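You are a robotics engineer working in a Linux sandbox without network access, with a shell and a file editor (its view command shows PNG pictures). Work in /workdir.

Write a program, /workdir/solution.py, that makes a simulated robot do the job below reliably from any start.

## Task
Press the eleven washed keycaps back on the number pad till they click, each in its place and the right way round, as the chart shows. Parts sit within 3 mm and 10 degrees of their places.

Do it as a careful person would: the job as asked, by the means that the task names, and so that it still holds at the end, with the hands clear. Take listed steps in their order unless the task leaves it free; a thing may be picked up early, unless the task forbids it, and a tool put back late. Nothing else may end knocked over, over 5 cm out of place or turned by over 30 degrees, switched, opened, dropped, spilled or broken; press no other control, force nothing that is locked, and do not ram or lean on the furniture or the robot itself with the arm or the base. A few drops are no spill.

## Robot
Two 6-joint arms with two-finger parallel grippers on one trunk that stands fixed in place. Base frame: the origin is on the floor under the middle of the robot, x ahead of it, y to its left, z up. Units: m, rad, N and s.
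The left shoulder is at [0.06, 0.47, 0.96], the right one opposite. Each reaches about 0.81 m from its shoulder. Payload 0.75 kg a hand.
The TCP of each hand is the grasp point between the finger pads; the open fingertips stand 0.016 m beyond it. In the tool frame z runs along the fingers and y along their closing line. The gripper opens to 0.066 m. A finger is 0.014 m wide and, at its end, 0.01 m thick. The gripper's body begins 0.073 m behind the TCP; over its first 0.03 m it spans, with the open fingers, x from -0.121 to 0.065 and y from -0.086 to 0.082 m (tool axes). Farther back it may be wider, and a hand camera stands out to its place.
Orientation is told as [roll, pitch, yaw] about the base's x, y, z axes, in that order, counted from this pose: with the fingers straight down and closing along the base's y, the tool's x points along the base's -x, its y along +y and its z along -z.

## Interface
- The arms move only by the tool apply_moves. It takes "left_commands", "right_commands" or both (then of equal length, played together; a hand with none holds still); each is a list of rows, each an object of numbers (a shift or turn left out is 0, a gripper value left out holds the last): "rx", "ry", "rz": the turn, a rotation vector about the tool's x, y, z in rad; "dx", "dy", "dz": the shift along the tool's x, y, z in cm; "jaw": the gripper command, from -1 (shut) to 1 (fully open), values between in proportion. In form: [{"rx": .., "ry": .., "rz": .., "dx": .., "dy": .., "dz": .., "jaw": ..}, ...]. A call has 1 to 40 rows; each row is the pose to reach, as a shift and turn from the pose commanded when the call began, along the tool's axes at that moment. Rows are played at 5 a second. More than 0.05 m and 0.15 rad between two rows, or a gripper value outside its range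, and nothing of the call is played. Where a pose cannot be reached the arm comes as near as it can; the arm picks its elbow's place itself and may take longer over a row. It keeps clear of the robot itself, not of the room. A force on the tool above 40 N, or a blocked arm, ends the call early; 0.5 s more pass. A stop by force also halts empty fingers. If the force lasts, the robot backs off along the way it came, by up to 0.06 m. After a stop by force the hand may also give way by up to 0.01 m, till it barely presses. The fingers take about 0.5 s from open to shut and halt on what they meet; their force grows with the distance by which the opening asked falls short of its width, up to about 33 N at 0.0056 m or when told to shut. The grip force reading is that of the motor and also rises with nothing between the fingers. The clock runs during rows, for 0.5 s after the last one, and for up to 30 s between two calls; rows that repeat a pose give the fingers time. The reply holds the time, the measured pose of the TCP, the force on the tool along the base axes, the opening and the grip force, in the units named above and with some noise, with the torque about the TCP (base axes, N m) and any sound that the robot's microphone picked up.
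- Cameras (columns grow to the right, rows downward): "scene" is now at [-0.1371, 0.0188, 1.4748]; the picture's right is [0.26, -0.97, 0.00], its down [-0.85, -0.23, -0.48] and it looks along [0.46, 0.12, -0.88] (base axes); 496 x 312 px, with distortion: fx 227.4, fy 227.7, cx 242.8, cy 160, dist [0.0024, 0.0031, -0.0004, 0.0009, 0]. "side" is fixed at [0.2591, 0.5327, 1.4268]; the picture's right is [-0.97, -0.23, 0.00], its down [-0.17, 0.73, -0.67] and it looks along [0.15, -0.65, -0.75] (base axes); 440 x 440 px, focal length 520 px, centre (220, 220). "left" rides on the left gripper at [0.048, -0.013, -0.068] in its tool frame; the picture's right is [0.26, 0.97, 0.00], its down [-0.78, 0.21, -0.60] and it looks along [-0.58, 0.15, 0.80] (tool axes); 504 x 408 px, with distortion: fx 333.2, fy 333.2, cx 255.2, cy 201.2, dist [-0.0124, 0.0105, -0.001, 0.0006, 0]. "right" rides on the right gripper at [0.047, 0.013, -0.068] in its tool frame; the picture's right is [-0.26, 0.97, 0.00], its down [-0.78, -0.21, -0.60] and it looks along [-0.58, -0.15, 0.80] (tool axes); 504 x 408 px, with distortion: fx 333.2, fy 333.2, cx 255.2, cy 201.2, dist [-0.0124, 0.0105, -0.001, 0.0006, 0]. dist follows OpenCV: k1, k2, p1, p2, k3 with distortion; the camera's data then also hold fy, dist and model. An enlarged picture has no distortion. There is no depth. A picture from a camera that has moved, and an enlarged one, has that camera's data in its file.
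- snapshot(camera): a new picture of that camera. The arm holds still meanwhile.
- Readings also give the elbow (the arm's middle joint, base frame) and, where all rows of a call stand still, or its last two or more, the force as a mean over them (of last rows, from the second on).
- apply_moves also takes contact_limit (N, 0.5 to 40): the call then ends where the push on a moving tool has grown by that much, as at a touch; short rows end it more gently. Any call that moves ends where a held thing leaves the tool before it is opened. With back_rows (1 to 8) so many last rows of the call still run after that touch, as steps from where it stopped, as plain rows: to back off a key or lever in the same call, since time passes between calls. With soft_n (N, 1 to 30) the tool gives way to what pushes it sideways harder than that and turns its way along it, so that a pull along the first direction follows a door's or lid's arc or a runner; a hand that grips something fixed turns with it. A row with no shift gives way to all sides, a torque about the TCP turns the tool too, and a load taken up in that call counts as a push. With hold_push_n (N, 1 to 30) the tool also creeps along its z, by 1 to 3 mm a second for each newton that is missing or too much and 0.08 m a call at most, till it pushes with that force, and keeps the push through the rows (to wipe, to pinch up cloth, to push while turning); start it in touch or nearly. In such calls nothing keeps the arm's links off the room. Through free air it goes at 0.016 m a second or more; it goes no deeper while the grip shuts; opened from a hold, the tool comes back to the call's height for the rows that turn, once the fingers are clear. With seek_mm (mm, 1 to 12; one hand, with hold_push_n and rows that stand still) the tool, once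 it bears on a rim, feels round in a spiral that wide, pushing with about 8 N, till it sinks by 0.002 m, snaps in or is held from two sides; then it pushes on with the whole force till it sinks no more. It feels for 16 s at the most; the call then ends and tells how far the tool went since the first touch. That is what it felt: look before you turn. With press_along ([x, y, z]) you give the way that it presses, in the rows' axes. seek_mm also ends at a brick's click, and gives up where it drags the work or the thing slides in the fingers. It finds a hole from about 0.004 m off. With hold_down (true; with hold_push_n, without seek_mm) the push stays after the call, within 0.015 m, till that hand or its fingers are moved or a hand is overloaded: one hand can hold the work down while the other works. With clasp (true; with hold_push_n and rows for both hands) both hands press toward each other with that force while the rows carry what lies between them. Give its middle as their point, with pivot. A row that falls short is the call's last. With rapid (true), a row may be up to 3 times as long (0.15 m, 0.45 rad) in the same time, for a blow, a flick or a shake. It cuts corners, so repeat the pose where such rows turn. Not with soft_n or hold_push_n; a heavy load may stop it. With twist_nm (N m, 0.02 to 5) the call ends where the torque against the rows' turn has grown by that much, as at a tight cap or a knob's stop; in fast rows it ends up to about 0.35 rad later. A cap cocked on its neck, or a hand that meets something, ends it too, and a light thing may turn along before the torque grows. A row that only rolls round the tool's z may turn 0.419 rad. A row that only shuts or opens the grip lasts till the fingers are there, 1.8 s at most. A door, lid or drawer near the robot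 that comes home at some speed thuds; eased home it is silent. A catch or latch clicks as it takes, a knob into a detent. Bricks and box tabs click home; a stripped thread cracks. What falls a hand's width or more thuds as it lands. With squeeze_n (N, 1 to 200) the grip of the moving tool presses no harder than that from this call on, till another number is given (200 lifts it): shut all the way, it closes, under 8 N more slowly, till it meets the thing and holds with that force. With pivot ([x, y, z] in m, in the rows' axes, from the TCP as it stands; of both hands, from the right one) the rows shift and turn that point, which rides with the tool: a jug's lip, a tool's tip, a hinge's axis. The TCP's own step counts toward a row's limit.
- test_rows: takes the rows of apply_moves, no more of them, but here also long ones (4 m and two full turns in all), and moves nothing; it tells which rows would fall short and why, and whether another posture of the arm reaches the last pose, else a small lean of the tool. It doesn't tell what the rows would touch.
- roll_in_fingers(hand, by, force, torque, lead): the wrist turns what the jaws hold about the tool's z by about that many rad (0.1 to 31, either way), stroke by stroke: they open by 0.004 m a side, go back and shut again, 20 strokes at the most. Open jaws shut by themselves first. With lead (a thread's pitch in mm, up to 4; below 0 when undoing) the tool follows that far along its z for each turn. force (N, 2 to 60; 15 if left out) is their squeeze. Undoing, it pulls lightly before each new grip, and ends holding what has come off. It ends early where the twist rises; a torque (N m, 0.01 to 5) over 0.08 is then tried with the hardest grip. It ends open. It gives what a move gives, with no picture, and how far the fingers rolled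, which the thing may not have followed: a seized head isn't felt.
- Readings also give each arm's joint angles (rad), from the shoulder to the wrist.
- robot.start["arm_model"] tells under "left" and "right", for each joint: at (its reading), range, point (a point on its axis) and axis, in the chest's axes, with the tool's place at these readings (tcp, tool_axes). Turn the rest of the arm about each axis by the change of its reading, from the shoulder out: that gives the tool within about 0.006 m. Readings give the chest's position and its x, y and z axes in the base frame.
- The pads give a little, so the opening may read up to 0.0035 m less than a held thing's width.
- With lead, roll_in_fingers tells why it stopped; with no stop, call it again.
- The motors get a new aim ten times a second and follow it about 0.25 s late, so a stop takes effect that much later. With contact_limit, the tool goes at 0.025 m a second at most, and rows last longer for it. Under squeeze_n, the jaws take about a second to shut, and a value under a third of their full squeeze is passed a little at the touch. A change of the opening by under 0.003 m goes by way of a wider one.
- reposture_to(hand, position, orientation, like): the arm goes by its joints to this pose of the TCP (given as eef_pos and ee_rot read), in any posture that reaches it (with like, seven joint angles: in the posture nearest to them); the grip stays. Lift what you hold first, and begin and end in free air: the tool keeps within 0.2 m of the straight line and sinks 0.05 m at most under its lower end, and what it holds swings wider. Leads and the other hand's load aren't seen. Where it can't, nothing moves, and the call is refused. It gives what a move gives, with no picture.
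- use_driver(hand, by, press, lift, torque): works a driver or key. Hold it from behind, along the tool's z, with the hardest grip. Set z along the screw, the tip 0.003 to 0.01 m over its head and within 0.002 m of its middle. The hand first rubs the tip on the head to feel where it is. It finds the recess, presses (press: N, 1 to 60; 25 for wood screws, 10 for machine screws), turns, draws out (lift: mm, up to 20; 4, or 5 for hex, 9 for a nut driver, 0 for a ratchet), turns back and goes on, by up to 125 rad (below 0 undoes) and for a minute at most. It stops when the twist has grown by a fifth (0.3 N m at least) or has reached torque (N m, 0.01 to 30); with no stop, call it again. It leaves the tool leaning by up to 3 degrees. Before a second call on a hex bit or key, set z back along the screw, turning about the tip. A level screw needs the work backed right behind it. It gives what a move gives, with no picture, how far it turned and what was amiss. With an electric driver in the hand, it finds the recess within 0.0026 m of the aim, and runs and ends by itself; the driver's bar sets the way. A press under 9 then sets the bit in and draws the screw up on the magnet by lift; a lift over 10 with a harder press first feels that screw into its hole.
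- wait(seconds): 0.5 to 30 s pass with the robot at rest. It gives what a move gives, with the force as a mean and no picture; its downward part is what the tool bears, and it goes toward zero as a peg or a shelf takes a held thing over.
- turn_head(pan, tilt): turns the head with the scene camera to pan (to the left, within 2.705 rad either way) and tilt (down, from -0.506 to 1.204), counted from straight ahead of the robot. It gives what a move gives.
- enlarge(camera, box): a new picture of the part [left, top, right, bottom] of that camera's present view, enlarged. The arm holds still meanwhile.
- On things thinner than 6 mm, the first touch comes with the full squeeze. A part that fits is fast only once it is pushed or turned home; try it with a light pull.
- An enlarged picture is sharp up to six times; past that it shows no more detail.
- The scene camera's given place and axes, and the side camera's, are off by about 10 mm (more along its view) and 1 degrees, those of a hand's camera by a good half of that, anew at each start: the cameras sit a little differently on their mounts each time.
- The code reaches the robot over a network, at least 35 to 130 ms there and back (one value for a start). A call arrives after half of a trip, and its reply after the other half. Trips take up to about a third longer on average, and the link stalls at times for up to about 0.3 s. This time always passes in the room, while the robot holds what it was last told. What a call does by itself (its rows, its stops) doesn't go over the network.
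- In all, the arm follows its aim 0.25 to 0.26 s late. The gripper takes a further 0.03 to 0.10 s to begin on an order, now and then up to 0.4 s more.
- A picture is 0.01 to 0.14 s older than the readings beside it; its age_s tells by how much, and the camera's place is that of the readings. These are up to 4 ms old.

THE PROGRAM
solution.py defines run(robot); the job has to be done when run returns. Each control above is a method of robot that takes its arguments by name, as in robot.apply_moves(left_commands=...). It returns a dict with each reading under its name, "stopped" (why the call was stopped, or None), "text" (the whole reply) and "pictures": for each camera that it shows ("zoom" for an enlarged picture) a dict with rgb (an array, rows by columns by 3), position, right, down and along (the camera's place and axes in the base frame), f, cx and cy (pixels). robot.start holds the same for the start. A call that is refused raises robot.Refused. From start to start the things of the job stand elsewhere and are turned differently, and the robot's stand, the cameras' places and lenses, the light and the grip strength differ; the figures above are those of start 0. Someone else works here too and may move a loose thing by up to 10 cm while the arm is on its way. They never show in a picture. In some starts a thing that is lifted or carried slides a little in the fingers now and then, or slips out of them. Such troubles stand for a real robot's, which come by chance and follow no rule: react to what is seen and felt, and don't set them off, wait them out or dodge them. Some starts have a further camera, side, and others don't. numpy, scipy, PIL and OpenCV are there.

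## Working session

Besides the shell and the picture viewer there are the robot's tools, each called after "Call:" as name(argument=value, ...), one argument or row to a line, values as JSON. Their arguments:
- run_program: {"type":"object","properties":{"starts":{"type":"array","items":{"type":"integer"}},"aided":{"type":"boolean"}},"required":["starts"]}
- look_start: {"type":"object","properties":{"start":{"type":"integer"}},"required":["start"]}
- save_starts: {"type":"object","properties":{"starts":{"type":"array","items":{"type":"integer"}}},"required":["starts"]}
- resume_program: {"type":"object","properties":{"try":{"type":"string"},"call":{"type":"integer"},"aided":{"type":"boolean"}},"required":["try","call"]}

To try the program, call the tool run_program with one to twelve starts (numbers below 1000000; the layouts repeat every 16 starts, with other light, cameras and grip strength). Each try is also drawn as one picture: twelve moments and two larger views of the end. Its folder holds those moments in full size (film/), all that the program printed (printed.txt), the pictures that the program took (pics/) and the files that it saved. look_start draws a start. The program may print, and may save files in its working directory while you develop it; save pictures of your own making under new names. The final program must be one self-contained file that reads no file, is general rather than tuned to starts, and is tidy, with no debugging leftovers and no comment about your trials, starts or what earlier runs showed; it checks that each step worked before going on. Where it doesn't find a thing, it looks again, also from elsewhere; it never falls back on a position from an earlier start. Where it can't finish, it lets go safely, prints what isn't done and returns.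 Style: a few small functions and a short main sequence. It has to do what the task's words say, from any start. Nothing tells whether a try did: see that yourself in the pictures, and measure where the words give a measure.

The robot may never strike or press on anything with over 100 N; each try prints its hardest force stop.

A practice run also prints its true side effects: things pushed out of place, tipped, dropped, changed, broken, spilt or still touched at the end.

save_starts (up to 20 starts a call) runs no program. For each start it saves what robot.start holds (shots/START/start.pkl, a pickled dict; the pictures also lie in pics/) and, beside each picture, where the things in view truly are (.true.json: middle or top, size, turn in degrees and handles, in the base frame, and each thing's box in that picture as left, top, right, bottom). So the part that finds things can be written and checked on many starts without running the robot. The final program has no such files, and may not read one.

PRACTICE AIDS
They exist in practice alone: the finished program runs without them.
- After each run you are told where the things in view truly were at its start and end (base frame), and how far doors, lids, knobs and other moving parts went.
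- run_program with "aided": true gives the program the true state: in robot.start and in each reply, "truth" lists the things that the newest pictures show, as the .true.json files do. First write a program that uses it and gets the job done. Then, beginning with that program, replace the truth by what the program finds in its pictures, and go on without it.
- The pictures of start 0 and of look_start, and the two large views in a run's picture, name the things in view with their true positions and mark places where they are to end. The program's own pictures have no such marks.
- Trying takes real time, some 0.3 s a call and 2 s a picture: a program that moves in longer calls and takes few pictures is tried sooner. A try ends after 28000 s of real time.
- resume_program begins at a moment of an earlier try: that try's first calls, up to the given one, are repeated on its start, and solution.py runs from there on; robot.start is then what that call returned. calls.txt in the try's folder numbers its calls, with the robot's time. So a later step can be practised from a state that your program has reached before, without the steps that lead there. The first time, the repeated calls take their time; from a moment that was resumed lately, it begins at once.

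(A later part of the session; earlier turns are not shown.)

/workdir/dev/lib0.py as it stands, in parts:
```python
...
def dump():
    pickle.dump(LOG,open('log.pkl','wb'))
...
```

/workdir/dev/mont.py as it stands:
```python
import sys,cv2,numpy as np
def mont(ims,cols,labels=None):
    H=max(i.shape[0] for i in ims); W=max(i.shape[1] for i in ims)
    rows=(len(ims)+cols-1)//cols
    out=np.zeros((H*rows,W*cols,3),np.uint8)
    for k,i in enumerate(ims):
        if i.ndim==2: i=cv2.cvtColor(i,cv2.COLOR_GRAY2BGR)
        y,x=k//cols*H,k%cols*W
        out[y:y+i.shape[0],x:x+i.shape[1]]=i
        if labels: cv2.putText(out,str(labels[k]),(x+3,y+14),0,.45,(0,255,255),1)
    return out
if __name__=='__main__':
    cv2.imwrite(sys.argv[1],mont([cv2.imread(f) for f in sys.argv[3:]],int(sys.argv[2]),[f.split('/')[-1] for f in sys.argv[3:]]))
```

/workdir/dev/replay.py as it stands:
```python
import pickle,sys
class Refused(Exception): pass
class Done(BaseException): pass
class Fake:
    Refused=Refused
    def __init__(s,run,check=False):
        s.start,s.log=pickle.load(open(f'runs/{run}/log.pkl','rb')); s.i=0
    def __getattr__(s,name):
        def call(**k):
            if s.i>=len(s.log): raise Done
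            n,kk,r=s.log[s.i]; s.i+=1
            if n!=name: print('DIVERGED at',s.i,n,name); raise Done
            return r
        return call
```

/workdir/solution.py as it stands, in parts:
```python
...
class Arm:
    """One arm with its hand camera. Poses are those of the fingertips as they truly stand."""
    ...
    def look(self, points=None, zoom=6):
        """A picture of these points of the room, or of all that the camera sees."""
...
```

Call:
run_program(
  starts=[4,12],
  aided=true,
)

```text
start 4: the program ran to its end; ended at 2554 s after 791 calls; force stops 0; side effects: none; picture: runs/019_start4/film.png
truly, at the start (base frame, m): number pad middle [0.383, 0.025, 0.754], turned -91.0 degrees; nine keycap middle [0.472, 0.089, 0.746], turned -156.0 degrees; eight keycap middle [0.432, 0.148, 0.746], turned -102.0 degrees; seven keycap middle [0.271, 0.031, 0.746], turned 143.0 degrees; six keycap middle [0.324, -0.097, 0.746], turned -176.0 degrees; five keycap middle [0.272, 0.137, 0.746], turned 142.0 degrees; four keycap middle [0.28, -0.011, 0.746], turned 94.0 degrees; three keycap middle [0.259, 0.227, 0.746], turned -116.0 degrees; two keycap middle [0.402, -0.101, 0.746], turned 146.0 degrees; one keycap middle [0.315, 0.133, 0.746], turned -77.0 degrees; point keycap middle [0.389, 0.202, 0.746], turned -137.0 degrees; zero keycap middle [0.451, -0.092, 0.746], turned 109.0 degrees; small gold heatsink middle [0.418, 0.29, 0.747], turned -82.0 degrees; new memory stick middle [0.32, 0.38, 0.763], turned -90.0 degrees; new memory stick middle [0.28, 0.38, 0.763], turned -90.0 degrees; new clock cell middle [0.383, 0.364, 0.758], turned -90.0 degrees
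truly, at the end (base frame, m): number pad middle [0.391, 0.02, 0.754], turned -92.0 degrees; nine keycap middle [0.403, 0.004, 0.768], turned 72.0 degrees; eight keycap middle [0.409, 0.034, 0.767], turned -123.0 degrees; seven keycap middle [0.407, 0.048, 0.764], turned -85.0 degrees; six keycap middle [0.386, 0.011, 0.763], turned -90.0 degrees; five keycap middle [0.387, 0.03, 0.764], turned -93.0 degrees; four keycap middle [0.388, 0.049, 0.763], turned -92.0 degrees; three keycap middle [0.366, 0.017, 0.767], turned -72.0 degrees; two keycap middle [0.368, 0.031, 0.764], turned -98.0 degrees; one keycap middle [0.356, 0.122, 0.748], turned 36.0 degrees; point keycap middle [0.348, 0.012, 0.764], turned -92.0 degrees; zero keycap middle [0.349, 0.041, 0.763], turned -93.0 degrees; new memory stick middle [0.28, 0.38, 0.763], turned -90.0 degrees; new memory stick middle [0.32, 0.38, 0.763], turned -90.0 degrees; red graphics card middle [0.44, 0.423, 0.786], turned -90.0 degrees; new clock cell middle [0.383, 0.364, 0.758], turned -90.0 degrees
 where it was
 505 == . left cost 26.0 yaw 0 lean 0 at [341.  16.]  
 522  SETBACK it is not where it was
 526 == 4 left cost 0.0 yaw -180 lean 0 at [278.  -8.]  
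 538  held xyz [-0.8  0.1  0.1] rot [-0.  0. -0.] w 16.8
 562  let go xyz [-0.9  0.1  0.5] rot [-1.  0. -0.] height 4.0
 563  lies xyz [-0.  -0.1  0.9] rot [0. 0. 0.] ([380.0, 54.0, 764.0], 0, -91.0, 0.77)
 573  click xyz [0.2 0.1 0.5] rot [-0. -0.  0.] ([381.0, 54.0, 763.0], 0, -91.0, 0.769)
 573 == 5 left cost 1.2 yaw -180 lean 16 at [269. 138.]  
 593  held xyz [-0.7  0.4 -1.7] rot [ 0.  1. -0.] w 17.2
 605  SETBACK the cap is not between the fingers
 789 5 LOST ([380.0, 35.0, 764.0], 0, -92.0, 0.77)
 789 == 6 right cost 0.0 yaw 0 lean 0 at [322. -93.]  
 821  held xyz [-2.1  0.3 -0.6] rot [-1. -1. -1.] w 16.4
 872  let go xyz [-1.6  0.  -0.5] rot [-0.  3. -0.] height 4.5
 873  lies xyz [0.3 0.1 0.9] rot [-0.  1.  2.] ([381.0, 15.0, 764.0], 0, -89.0, 0.77)
 885  click xyz [-0.1  0.1  0.3] rot [0. 2. 2.] ([381.0, 15.0, 763.0], 0, -89.0, 0.769)
 885 == 8 left cost 0.0 yaw -90 lean 0 at [428. 152.]  
 911  held xyz [-0.5 -0.   0.3] rot [ 3.  0. -0.] w 16.3
 956  SETBACK the cap does not come to rest over its stem
1139 8 LOST ([400.0, 38.0, 766.0], 13, -91.0, 0.773)
1139 == 2 right cost 0.3 yaw -90 lean 0 at [400. -97.]  
1156  held xyz [-0.   0.1  1.7] rot [ 1.  0. -0.] w 15.9
1162  SETBACK out of reach
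1401 2 LOST ([362.0, 35.0, 764.0], 0, -89.0, 0.77)
1401 == 7 left cost 1.1 yaw 90 lean -23 at [268.  34.]  
1423  held xyz [-1.4  0.1  1.2] rot [1. 0. 1.] w 15.7
1444  SETBACK it is not where it was
1639 7 LOST ([401.0, 45.0, 763.0], 41, -91.0, 0.773)
1639 == 9 left cost 4.0 yaw -90 lean 23 at [469.  94.]  
1677  held xyz [0.6 0.7 0.4] rot [-1.  1.  2.] w 16.9
1762  SETBACK the cap does not come to rest over its stem
1973 9 LOST ([403.0, 4.0, 768.0], 107, 72.0, 0.779)
1973 == 1 left cost 0.0 yaw 90 lean 0 at [311. 137.]  
2000  SETBACK it is not where it was
2008 == 1 left cost 0.0 yaw 90 lean 0 at [316. 114.]  
2042  SETBACK the fingers do not get down beside the cap
2050 == 1 left cost 0.5 yaw 0 lean 0 at [327.  90.]  
2084  held xyz [-3.2 -0.  -1.4] rot [-0.  1. -1.] w 17.2
2088  SETBACK it is not where it was
2324 1 LOST ([356.0, 122.0, 748.0], 100, 36.0, 0.758)
2324 == 3 left cost 2.0 yaw 90 lean 16 at [254. 230.]  
2356  held xyz [ 0.  -0.2 -0.7] rot [-0.  0. -1.] w 17.0
2360  SETBACK it is not where it was
2539 3 LOST ([366.0, 17.0, 767.0], 73, -72.0, 0.779)
calls 791 pictures 246 cpu 1176

start 12: the program ran to its end; ended at 42 s after 15 calls; force stops 0; side effects: none; picture: runs/019_start12/film.png
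truly, at the start (base frame, m): number pad middle [0.499, -0.011, 0.754], turned -100.0 degrees; nine keycap middle [0.596, 0.126, 0.746], turned -4.0 degrees; eight keycap middle [0.514, 0.148, 0.746], turned 63.0 degrees; seven keycap middle [0.405, -0.076, 0.746], turned 101.0 degrees; six keycap middle [0.454, -0.189, 0.746], turned -60.0 degrees; five keycap middle [0.402, -0.021, 0.746], turned 29.0 degrees; four keycap middle [0.373, -0.124, 0.746], turned -27.0 degrees; three keycap middle [0.426, 0.208, 0.746], turned -78.0 degrees; two keycap middle [0.505, -0.182, 0.746], turned 56.0 degrees; one keycap middle [0.483, 0.078, 0.746], turned -155.0 degrees; point keycap middle [0.473, 0.22, 0.746], turned 108.0 degrees; zero keycap middle [0.531, -0.126, 0.746], turned 164.0 degrees; new memory stick middle [0.38, 0.33, 0.763], turned -90.0 degrees; new memory stick middle [0.42, 0.33, 0.763], turned -90.0 degrees; small gold heatsink middle [0.518, 0.24, 0.747], turned -82.0 degrees; new clock cell middle [0.483, 0.314, 0.758], turned -90.0 degrees
truly, at the end (base frame, m): number pad middle [0.499, -0.011, 0.754], turned -100.0 degrees; nine keycap middle [0.596, 0.126, 0.746], turned -4.0 degrees; eight keycap middle [0.514, 0.148, 0.746], turned 63.0 degrees; seven keycap middle [0.405, -0.076, 0.746], turned 101.0 degrees; six keycap middle [0.454, -0.189, 0.746], turned -60.0 degrees; five keycap middle [0.402, -0.021, 0.746], turned 29.0 degrees; four keycap middle [0.373, -0.124, 0.746], turned -27.0 degrees; three keycap middle [0.426, 0.208, 0.746], turned -78.0 degrees; two keycap middle [0.505, -0.182, 0.746], turned 56.0 degrees; one keycap middle [0.483, 0.078, 0.746], turned -155.0 degrees; point keycap middle [0.473, 0.22, 0.746], turned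 108.0 degrees; zero keycap middle [0.531, -0.126, 0.746], turned 164.0 degrees; new memory stick middle [0.38, 0.33, 0.763], turned -90.0 degrees; new memory stick middle [0.42, 0.33, 0.763], turned -90.0 degrees; red graphics card middle [0.54, 0.373, 0.786], turned -90.0 degrees; new clock cell middle [0.483, 0.314, 0.758], turned -90.0 degrees
Traceback (most recent call last):
  File "solution.py", line 1224, in run
    try: main(spy)
         ~~~~^^^^^
  File "solution.py", line 1241, in main
    w=setup(robot)
  File "solution.py", line 1236, in setup
    pad=find_pad(w,np.arange(680,861,20)); w.state[24]=pad[2,3]-PAD_HEIGHT; w.put('pad',pad); say('pad',pad[:3,3],robot.true('pad')[:3,3])
  File "solution.py", line 982, in find_pad
    arm.move(hand((x, np.sign(arm.points[0, 1]) * y, 1020), 0, lean), width=OPEN)
    ~~~~~~~~^^^^^^^^^^^^^^^^^^^^^^^^^^^^^^^^^^^^^^^^^^^^^^^^^^^^^^^^^^^^^^^^^^^^^
  File "solution.py", line 628, in move
    self.follow([self.reach(pose) for pose in poses], pace, width)
                 ~~~~~~~~~~^^^^^^
  File "solution.py", line 623, in reach
    raise Setback('out of reach')
<run_path>.Setback: out of reach
Traceback (most recent call last):
  File "solution.py", line 1224, in run
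    try: main(spy)
         ~~~~^^^^^
  File "solution.py", line 1241, in main
    w=setup(robot)
  File "solution.py", line 1236, in setup
    pad=find_pad(w,np.arange(680,861,20)); w.state[24]=pad[2,3]-PAD_HEIGHT; w.put('pad',pad); say('pad',pad[:3,3],robot.true('pad')[:3,3])
  File "solution.py", line 982, in find_pad
    arm.move(hand((x, np.sign(arm.points[0, 1]) * y, 1020), 0, lean), width=OPEN)
    ~~~~~~~~^^^^^^^^^^^^^^^^^^^^^^^^^^^^^^^^^^^^^^^^^^^^^^^^^^^^^^^^^^^^^^^^^^^^^
  File "solution.py", line 628, in move
    self.follow([self.reach(pose) for pose in poses], pace, width)
                 ~~~~~~~~~~^^^^^^
  File "solution.py", line 623, in reach
    raise Setback('out of reach')
<run_path>.Setback: out of reach

calls 15 pictures 8 cpu 22
```

```bash
cd /workdir; head -22 runs/019_start4/printed.txt | cut -c1-260; ls runs/019_start4/pics | head -20; ls -la runs/019_start4/log.pkl; python3 dev/mont.py out/m.png 3 $(ls runs/019_start12/pics/*.png | sed -n 1,12p)
```

```text
  27 pad [394.24  14.42 759.22] [380.17  34.55 769.  ]
  70 right fingers [ 0.06 -6.27 -0.93] errors [-1.73  0.18 -0.03  3.28 -0.38 -0.42  0.04  0.25 -0.01] [-0.18  0.03  0.01] bench 737.2
 109 left fingers [-6.15 -1.78  1.25] errors [-1.12  0.15  0.2   0.86  1.6  -1.57 -0.1   0.37  0.02] [0.43 0.44 0.01] bench 736.4
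 298 found {'8': [-2.0, 3.0], '1': [-3.0, 1.0], '2': [-2.0, 5.0], '4': [-1.0, 1.0], '0': [-2.0, 6.0], '9': [-2.0, 3.0], '5': [-3.0, 0.0], '6': [-2.0, 4.0], 'pad': [-4.0, 5.0], '.': [-3.0, 2.0], '3': [-4.0, 0.0], '7': [-2.0, 1.0]} bench 737.5
 298 == 0 right cost 0.4 yaw 90 lean 0 at [449. -86.]  
 331  held xyz [-0.8  0.3 -0.4] rot [0. 0. 0.] w 35.9
 355  let go xyz [-0.9  0.3  0.3] rot [-0.  1.  0.] height 4.0
 356  lies xyz [0.1 0.4 1. ] rot [-0.  1. -0.] ([341.0, 44.0, 764.0], 0, -91.0, 0.77)
 374  click xyz [-0.1  0.   0.4] rot [-2.  1. -1.] ([341.0, 44.0, 763.0], 0, -91.0, 0.769)
 374 == . left cost 0.0 yaw 0 lean 0 at [386. 204.]  
 394  held xyz [-1.4  0.1 -1.8] rot [-1.  1. -1.] w 16.9
 400  SETBACK stopped in row 4 (left hand): the held thing left the tool; the commanded pose is now the measured one
 456 == . left cost 26.0 yaw 0 lean 0 at [338.  11.]  
 474  SETBACK it is not where it was
 481 == . left cost 26.0 yaw 0 lean 0 at [341.  16.]  
 498  SETBACK it is not where it was
 505 == . left cost 26.0 yaw 0 lean 0 at [341.  16.]  
 522  SETBACK it is not where it was
 526 == 4 left cost 0.0 yaw -180 lean 0 at [278.  -8.]  
 538  held xyz [-0.8  0.1  0.1] rot [-0.  0. -0.] w 16.8
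 562  let go xyz [-0.9  0.1  0.5] rot [-1.  0. -0.] height 4.0
 563  lies xyz [-0.  -0.1  0.9] rot [0. 0. 0.] ([380.0, 54.0, 764.0], 0, -91.0, 0.77)
000_left.json
000_left.png
000_right.json
000_right.png
000_scene.json
000_scene.png
000_side.json
000_side.png
006_zoom.json
006_zoom.png
007_zoom.json
007_zoom.png
008_zoom.json
008_zoom.png
009_zoom.json
009_zoom.png
014_zoom.json
014_zoom.png
015_zoom.json
015_zoom.png
-rw-r--r-- 1 agent agent 157569877 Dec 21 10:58 runs/019_start4/log.pkl
```

View /workdir/out/m.png

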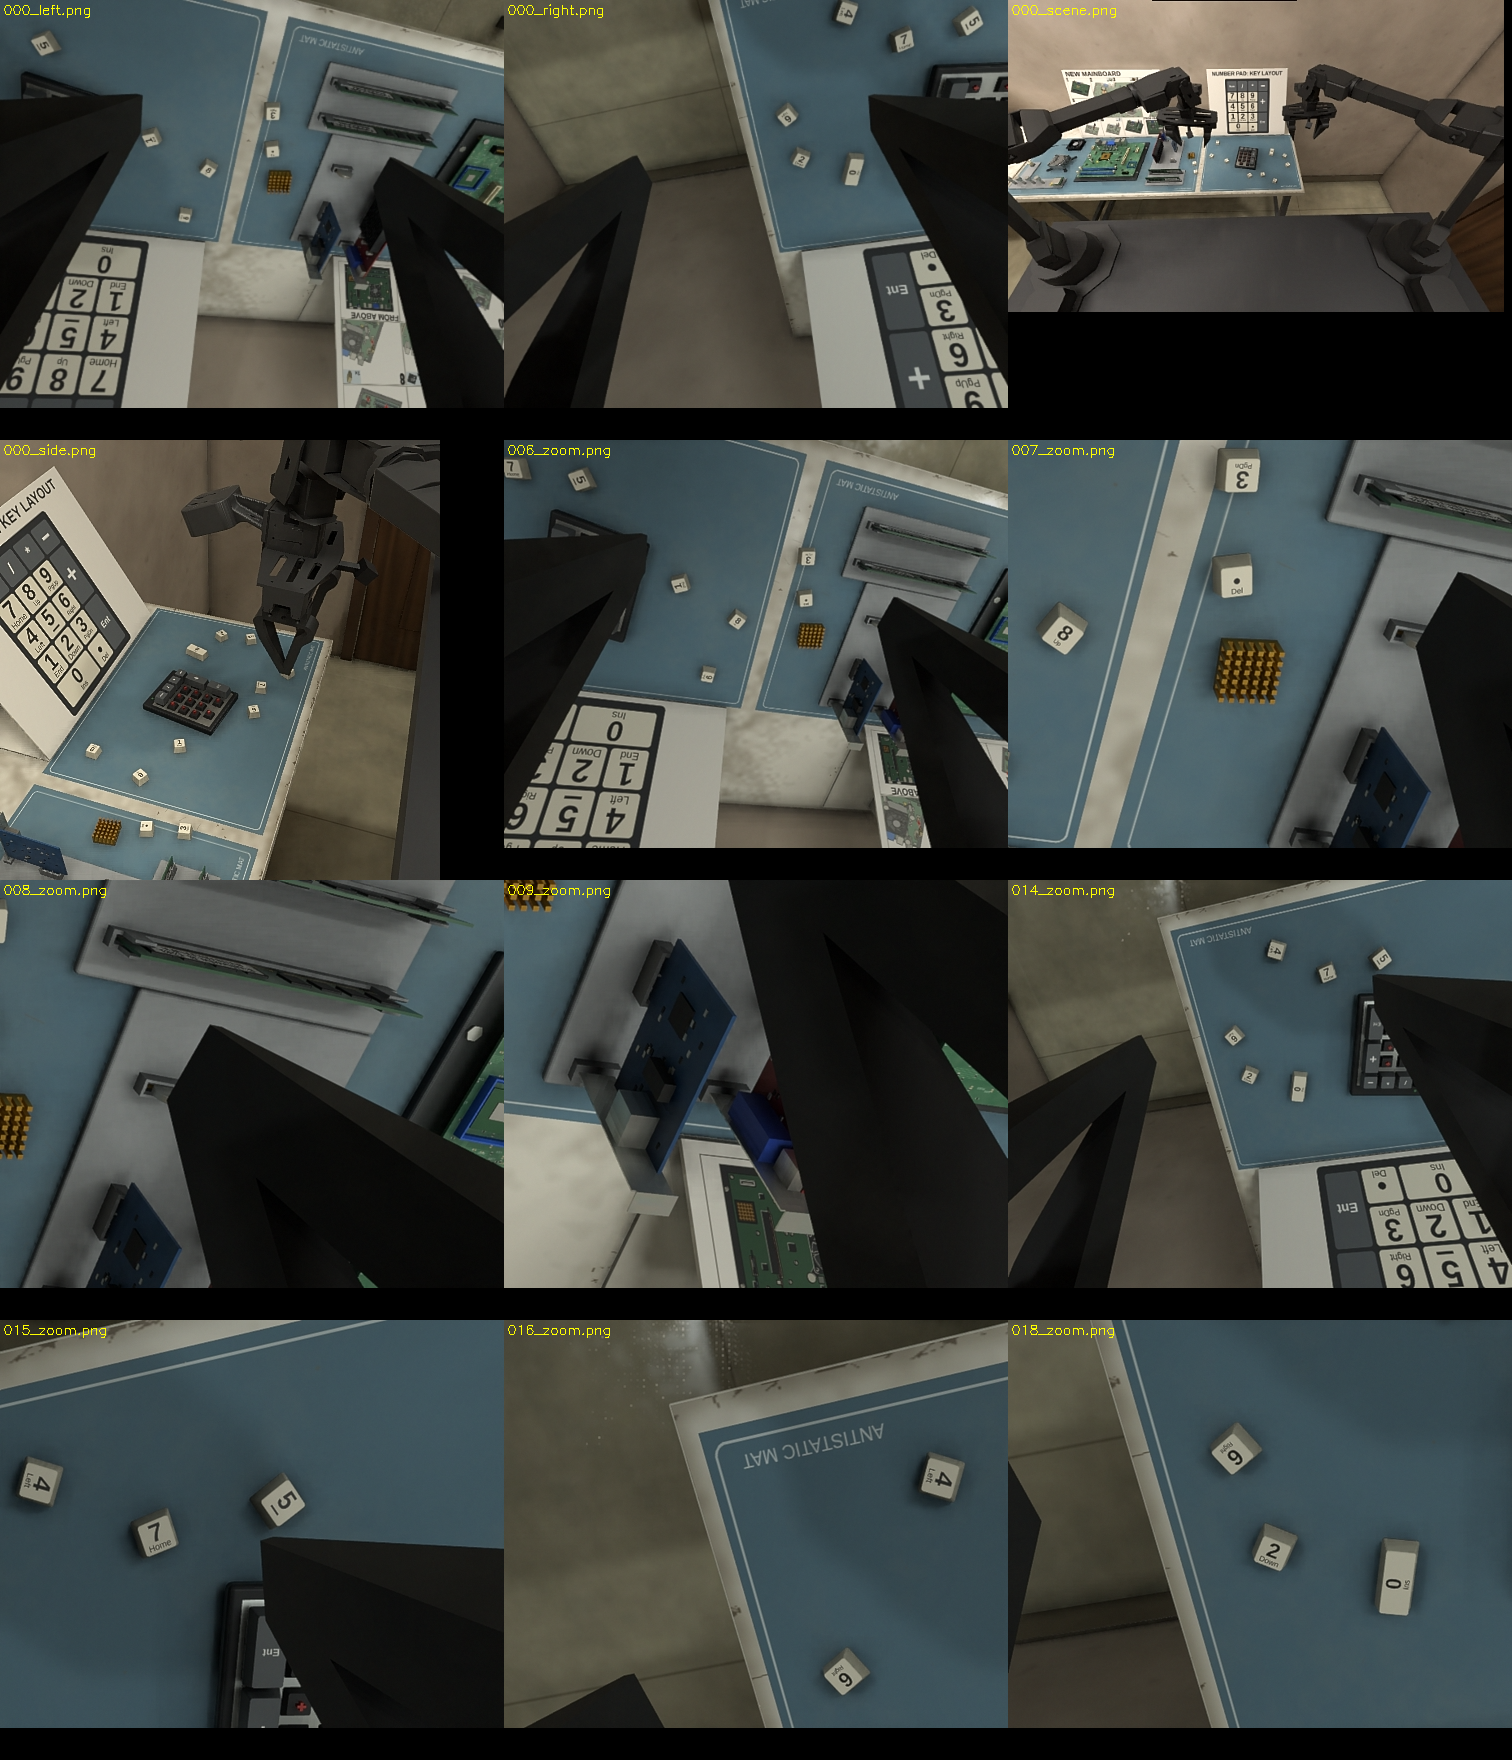

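```bash
cd /workdir; cat > dev/rp.py <<'EOF'
"""rp.load(run): the run's own code with the slow searches cached, for replays"""
import sys,io,contextlib,os,pickle,time; sys.path.insert(0,'dev')
from replay import *
from mont import mont
def load(run,cache=('search_caps','search_pad','fit_fingers','plan')):
    G={}; exec(open(f'runs/{run}/solution.py').read(),G); path=f'out/cache_{run}.pkl'
    C=pickle.load(open(path,'rb')) if os.path.exists(path) else {}
    G['_cache']=C; G['_save']=lambda: pickle.dump(C,open(path,'wb'))
    for name in cache:
        if name=='plan': continue
        def wrap(f,name=name):
            def g(*a):
                key=(name,pickle.dumps([x for x in a if not isinstance(x,G['View'])] if name!='fit_fingers' else a[1]))
                if key not in C: C[key]=f(*a)
                return C[key]
            return g
        G[name]=wrap(G[name])
    return G
def play(G,run):
    try: G['main'](G['Spy'](Fake(run)))
    except Done: pass
    finally: G['_save']()
EOF
cat > dev/h3.py <<'EOF'
import sys; sys.path.insert(0,'dev')
from rp import *
run='019_start4'; G=load(run); np=G['np']; Arm=G['Arm']
G['find_caps0']=G['find_caps']
def fc(w,names,*a):
    if len(names)>1: return G['find_caps0'](w,names,*a)
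    sc=G['spot_caps']
    if names[0]!='.': G['spot_caps']=lambda w,arm,p: arm.look(G['rectangle'](G['shift'](*p),(85,85)))
    G['find_caps0'](w,names,*a); G['spot_caps']=sc
G['find_caps']=fc
o=Arm.lower_to
def lt(s,pose,*a,**k):
    r=o(s,pose,*a,**k); print('      lower',s.side[0],round(s.reply['t']),r.round(1),np.degrees(G['untwist'](G['inv'](s.pose)@pose)[:3]).round(1),s.force,round(s.width,1),(s.leads[:,1]*1e3).round()); return r
Arm.lower_to=lt
oh=G['see_held']
def sh(arm,v=None):
    oh(arm,v); print('    held',G['fmt'](arm.held))
G['see_held']=sh
oa=G['agrees']
def ag(seen):
    r=oa(seen)
    if not r: print('    pad?',{k:round(float(v),2) for k,v in seen.items()})
    return r
G['agrees']=ag
play(G,run)
EOF
timeout 560 python3 dev/h3.py > out/h3.txt 2>&1; grep -n "==" out/h3.txt | head -30; sed -n 5,62p out/h3.txt | cut -c1-170
```

```text
10: 298 == 0 right cost 0.4 yaw 90 lean 0 at [449. -86.]  
30: 374 == . left cost 0.0 yaw 0 lean 0 at [386. 204.]  
37: 456 == . left cost 26.0 yaw 0 lean 0 at [338.  11.]  
39: 481 == . left cost 26.0 yaw 0 lean 0 at [341.  16.]  
41: 505 == . left cost 26.0 yaw 0 lean 0 at [341.  16.]  
43: 526 == 4 left cost 0.0 yaw -180 lean 0 at [278.  -8.]  
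62: 573 == 5 left cost 1.2 yaw -180 lean 16 at [269. 138.]  
    pad? {'7': 0.0, '8': 0.0, '9': 0.0, '4': 0.0, '5': 0.0, '6': 0.0, '1': 0.0, '2': 0.0, '3': 0.0, '0': 0.0, '.': 0.0, 'Num': 0.0, '/': 0.0, '*': 0.0, '-': 0.0, '+': 0.0
  27 pad [394.24  14.42 759.22] [380.17  34.55 769.  ]
  70 right fingers [ 0.06 -6.27 -0.93] errors [-1.73  0.18 -0.03  3.28 -0.38 -0.42  0.04  0.25 -0.01] [-0.18  0.03  0.01] bench 737.2
 109 left fingers [-6.15 -1.78  1.25] errors [-1.12  0.15  0.2   0.86  1.6  -1.57 -0.1   0.37  0.02] [0.43 0.44 0.01] bench 736.4
 298 found {'4': [-1.0, 1.0], 'pad': [-4.0, 5.0], '9': [-2.0, 3.0], '7': [-2.0, 1.0], '8': [-2.0, 3.0], '0': [-2.0, 6.0], '6': [-2.0, 4.0], '5': [-3.0, 0.0], '.': [-3.0, 
 298 == 0 right cost 0.4 yaw 90 lean 0 at [449. -86.]  
      lower r 327 [-1.3  0.2  2.1] [ 0.1 -0.1  0.1] [ 2.6  2.9 -0.4] 45.0 [  6. -10.  -1.   5.   3.   8.]
      lower r 329 [-0.1  1.  -0.1] [ 0.   0.  -0.1] [ 1.4  0.6 -0.8] 45.0 [  6. -10.  -2.   5.   4.   8.]
    held xyz [-0.8  0.3 -9.4] rot [-127.  127.    0.]
 331  held xyz [-0.8  0.3 -0.4] rot [0. 0. 0.] w 35.9
    held xyz [-0.8  0.5 -8.7] rot [ 127. -127.   -1.]
      lower r 343 [-0.2  1.4  1.3] [-0.3 -0.2 -0.3] [ 0.9  1.8 -0.9] 35.9 [  7. -11.  -1.   4.   2.   7.]
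      lower r 345 [1.1 0.2 1.1] [-0.1 -0.   0.1] [-0.8 -2.5 -1. ] 35.9 [  7. -11.  -3.   5.   3.   7.]
      lower r 347 [ 0.3 -0.9  0.1] [ 0.1 -0.   0.3] [ 2.   2.1 -0.6] 35.9 [  6. -12.  -1.   5.   2.   8.]
      lower r 349 [ 0.8 -0.2  2.1] [ 0.1 -0.  -0.2] [ 4.5  8.1 -0.9] 35.9 [  6. -12.  -3.   4.   4.   7.]
      lower r 352 [ 0.5  0.4 -0.1] [ 0.  -0.1 -0. ] [ 0.9  1.6 -0.2] 35.9 [  6. -11.  -5.   4.   5.   7.]
    held xyz [-1.1  0.3 -8.7] rot [ 127. -127.   -1.]
 355  let go xyz [-0.9  0.3  0.3] rot [-0.  1.  0.] height 4.0
 356  lies xyz [0.1 0.4 1. ] rot [-0.  1. -0.] ([341.0, 44.0, 764.0], 0, -91.0, 0.77)
      lower r 360 [ 2.7  0.4 -0.6] [-0.2 -0.3  0.2] [-3.4 -6.7 -0.1] 0.0 [  5. -10.  -7.   3.   4.   7.]
      lower r 362 [ 1.1 -0.2  1.9] [-0.2 -0.2 -0. ] [-1.  -1.8  0.3] 0.0 [  5. -11.  -5.   3.   3.   7.]
      lower r 364 [0.8 0.2 3.6] [-0.1  0.  -0.2] [ 4.9 11.7 -2.4] 0.0 [  5. -12.  -6.   3.   5.   6.]
      lower r 366 [ 0.5 -0.9 -1.9] [ 0.2  0.  -0. ] [ 2.7  4.9 -0.2] 0.0 [  4. -12.  -5.   3.   4.   5.]
      lower r 368 [ 0.3 -0.2  2.1] [-0.1 -0.1  0.1] [ 2.2  2.7 -1.2] 0.0 [  4. -13.  -4.   3.   4.   6.]
 374  click xyz [-0.1  0.   0.4] rot [-2.  1. -1.] ([341.0, 44.0, 763.0], 0, -91.0, 0.769)
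 374 == . left cost 0.0 yaw 0 lean 0 at [386. 204.]  
      lower l 390 [ 0.6 -0.7 -1.3] [-0.1  0.   0.2] [-1.   1.1 -1. ] 25.8 [ 6. -5. -5.  3.  1.  6.]
      lower l 392 [-0.5  0.2  0.5] [-0.  -0.  -0.1] [ 0.4 -0.8 -2.1] 25.8 [ 6. -6. -4.  3.  0.  6.]
    held xyz [ -1.5  -0.  -10.8] rot [  -1. -179.    1.]
 394  held xyz [-1.4  0.1 -1.8] rot [-1.  1. -1.] w 16.9
    held xyz [-1.5  1.5 -9.2] rot [   1. -178.  -14.]
 400  SETBACK stopped in row 4 (left hand): the held thing left the tool; the commanded pose is now the measured one
 456 == . left cost 26.0 yaw 0 lean 0 at [338.  11.]  
 474  SETBACK it is not where it was
 481 == . left cost 26.0 yaw 0 lean 0 at [341.  16.]  
 498  SETBACK it is not where it was
 505 == . left cost 26.0 yaw 0 lean 0 at [341.  16.]  
 522  SETBACK it is not where it was
 526 == 4 left cost 0.0 yaw -180 lean 0 at [278.  -8.]  
      lower l 532 [-0.1  0.3  2.2] [-0.  -0.   0.1] [ 0.5 -2.5 -0.6] 25.9 [ 6. -9. -2.  3.  1.  6.]
      lower l 534 [ 1.3 -1.   0.6] [-0.2 -0.3 -0.2] [-2.3  3.3  0.4] 25.9 [ 5. -9. -3.  2. -0.  7.]
      lower l 536 [-0.1  0.1 -0.1] [-0.   0.1 -0.2] [-1.1  1.3 -0.1] 25.9 [ 6. -9. -3.  2.  0.  8.]
    held xyz [-0.8  0.1 -8.9] rot [180.  -1.  -0.]
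 538  held xyz [-0.8  0.1  0.1] rot [-0.  0. -0.] w 16.8
    held xyz [-0.8 -0.  -8.7] rot [179.  -1.  -1.]
      lower l 549 [-0.4  0.6 -0. ] [-0.2 -0.1 -0.1] [ 0.7 -0.3 -1.3] 16.8 [ 5. -9. -3.  3.  1.  8.]
      lower l 551 [-0.2  0.2  1.1] [-0.1 -0.1 -0.2] [ 1.5 -2.  -1. ] 16.8 [ 5. -9. -3.  3.  3.  9.]
    held xyz [-0.8 -0.  -8.6] rot [179.  -1.  -0.]
      lower l 554 [ 0.3 -0.1 -0.3] [-0.  -0.   0.4] [ 1.2 -1.6  0. ] 16.8 [ 5. -9. -4.  3.  3.  7.]
    held xyz [-0.9 -0.  -8.5] rot [179.  -1.  -0.]
      lower l 556 [0.1 0.4 1.9] [-0.1  0.  -0.3] [ 2.9 -2.1 -2.3] 16.8 [ 5. -9. -4.  4.  4.  8.]
      lower l 558 [0.4 0.  0.7] [0.  0.3 0.2] [-0.2 -1.4 -1.4] 16.8 [  4. -10.  -3.   4.   3.   6.]
    held xyz [-0.9  0.  -8.5] rot [179.  -1.  -0.]
 562  let go xyz [-0.9  0.1  0.5] rot [-1.  0. -0.] height 4.0
 563  lies xyz [-0.  -0.1  0.9] rot [0. 0. 0.] ([380.0, 54.0, 764.0], 0, -91.0, 0.77)
      lower l 567 [-0.  -0.1 -1. ] [-0.2 -0.   0. ] [-0.9  0.7 -0.8] 0.0 [ 4. -9. -4.  5.  4.  5.]
 573  click xyz [0.2 0.1 0.5] rot [-0. -0.  0.] ([381.0, 54.0, 763.0], 0, -91.0, 0.769)
 573 == 5 left cost 1.2 yaw -180 lean 16 at [269. 138.]  
```

```bash
cd /workdir; ls; ls src dev; wc -l src/*.py; cat src/10_head.py src/20_geometry.py
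```

```text
dev
out
pics
runs
shots
solution.py
src
start0
dev:
a3.py
a4.py
a4b.py
a4c.py
a5.py
a6.py
build.sh
capcal.py
e1.py
e2.py
e3.py
e4.py
e5.py
e6.py
e7.py
e8.py
f1.py
fingcal.py
h1.py
h2.py
h3.py
hecal.py
hooks.py
kin.py
lib0.py
mkleg.py
mont.py
ov.py
padcal.py
plot.py
r1.py
r2.py
r3.py
replay.py
rp.py
t_ik.py
t_ik2.py
t_vis.py
x1.py
x2.py
x3.py
x4.py
x5.py
x5lib.py
x6.py
x7.py
x8.py
x9.py
xlib.py

src:
10_head.py
15_legends.py
20_geometry.py
30_vision.py
40_arm.py
50_world.py
55_moving.py
60_looking.py
70_planning.py
80_skills.py
   27 src/10_head.py
   70 src/15_legends.py
   98 src/20_geometry.py
  284 src/30_vision.py
  208 src/40_arm.py
   89 src/50_world.py
   67 src/55_moving.py
  173 src/60_looking.py
   82 src/70_planning.py
  105 src/80_skills.py
 1203 total
"""Press the eleven keycaps back onto the number pad.

Lengths are in mm. A pose is a 4x4 matrix. A cap's frame lies in the middle of its top face and the
pad's frame over key 5 at the height of the key tops, both with y toward the top of the legends and
z up. A hand's frame lies between its fingertips, with the tool's axes.
"""
import base64
from collections import namedtuple
from itertools import product

import cv2
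import numpy as np
from numpy.linalg import inv, norm
from scipy.spatial.transform import Rotation

PITCH = 19.05
SEATS = {name: np.array([x * PITCH, y * PITCH, 0.]) for name, (x, y) in {
    '7': (-1, 1), '8': (0, 1), '9': (1, 1), '4': (-1, 0), '5': (0, 0), '6': (1, 0),
    '1': (-1, -1), '2': (0, -1), '3': (1, -1), '0': (-.5, -2), '.': (1, -2),
    'Num': (-1, 2), '/': (0, 2), '*': (1, 2), '-': (2, 2), '+': (2, .5), 'Ent': (2, -1.5)}.items()}
CAPS, FIXED = list(SEATS)[:11], list(SEATS)[11:]
CAP_HEIGHT, PAD_HEIGHT = 11.5, 29.
STEM_MIDDLE = np.array([0., 0., -9.])
PAD_MIDDLE, PAD_HALF = np.array([9.5, 3., 0.]), np.array([46., 60.])
OPEN, TIP = 66., 6.
DOWN = np.diag([-1., 1., -1.])

# ---------------------------------------------------------------- geometry

def frame(turn=np.eye(3), place=(0., 0., 0.)):
    pose = np.eye(4)
    pose[:3, :3], pose[:3, 3] = turn, place
    return pose


def rotation(vector):
    return cv2.Rodrigues(np.array(vector, float))[0]


def twist(x):
    """The pose with the rotation vector x[:3] and the shift x[3:]."""
    return frame(rotation(x[:3]), x[3:])


def untwist(pose):
    return np.r_[Rotation.from_matrix(pose[:3, :3]).as_rotvec(), pose[:3, 3]]


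def shift(x, y, z):
    return frame(place=(x, y, z))


def level(place, yaw):
    return twist(np.r_[0, 0, yaw, place])


def hand(place, yaw, lean=0.):
    """A hand that faces `yaw` and points down, or by -lean ahead."""
    return level(place, yaw) @ frame(DOWN @ rotation((0, lean, 0)))


def at_height(pose, z):
    """The same pose, raised to z if it is lower."""
    return shift(0, 0, max(0, z - pose[2, 3])) @ pose


def tilt_of(pose):
    return np.arccos(np.clip(pose[2, 2], -1, 1))


def yaw_of(pose):
    return np.arctan2(pose[1, 0], pose[0, 0])


def wrapped(angle):
    return (angle + np.pi) % (2 * np.pi) - np.pi


def angle_about(axis, start, end):
    """The turn about an axis that takes one direction to another."""
    return np.arctan2(np.linalg.det([axis, start, end]), start @ end - (start @ axis) * (end @ axis))


def carry(pose, points):
    return np.asarray(points) @ pose[:3, :3].T + pose[:3, 3]


def spread(turn, place):
    """The covariance of a pose that is off by about that many degrees and mm."""
    return np.diag(np.r_[np.radians(np.ones(3) * turn), np.ones(3) * place] ** 2)


def adjoint(pose):
    """Carries a small twist from the frame `pose` over to the frame in which `pose` is given."""
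    turn = pose[:3, :3]
    return np.block([[turn, np.zeros((3, 3))], [np.cross(pose[:3, 3], turn.T).T, turn]])


def half_size(name):
    """Half the width and depth of a key at its foot."""
    return np.array([9 + PITCH / 2 * (name == '0'), 9 + PITCH / 2 * (name in ('+', 'Ent'))])


def rectangle(pose, half):
    return carry(pose, [(x * half[0], y * half[1], 0) for x in (-1, 1) for y in (-1, 1)])


def cap_corners(name):
    foot = half_size(name)
    return np.array([[sx * (foot[0] - taper), sy * (foot[1] - taper), z] for sx in (-1, 1)
                     for sy in (-1, 1) for taper, z in ((1.95, 0), (0, -CAP_HEIGHT))])


def finger_corners(width, side, length):
    """The wedge that ends a finger: four corners at its tip, then four that far up."""
    return np.array([[edge * (5.03 + .275 * up) - .06 * up, side * (width / 2 + out), -up]
                     for up in (0, length) for edge in (1, -1)
                     for out in (.06 + .097 * up, 1.76 + .44 * up)])


def finger_points(width, lengths=(0, 8, 16, 28, 42, 60)):
    """Points that span both fingers, with their blunt ends."""
    return np.array([(x * max(TIP, 5 + .275 * up), side * (width / 2 + y * max(10, 2 + .44 * up)), -up)
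                     for up in lengths for x in (-1, 0, 1) for y in (0, .5, 1) for side in (1, -1)])
```

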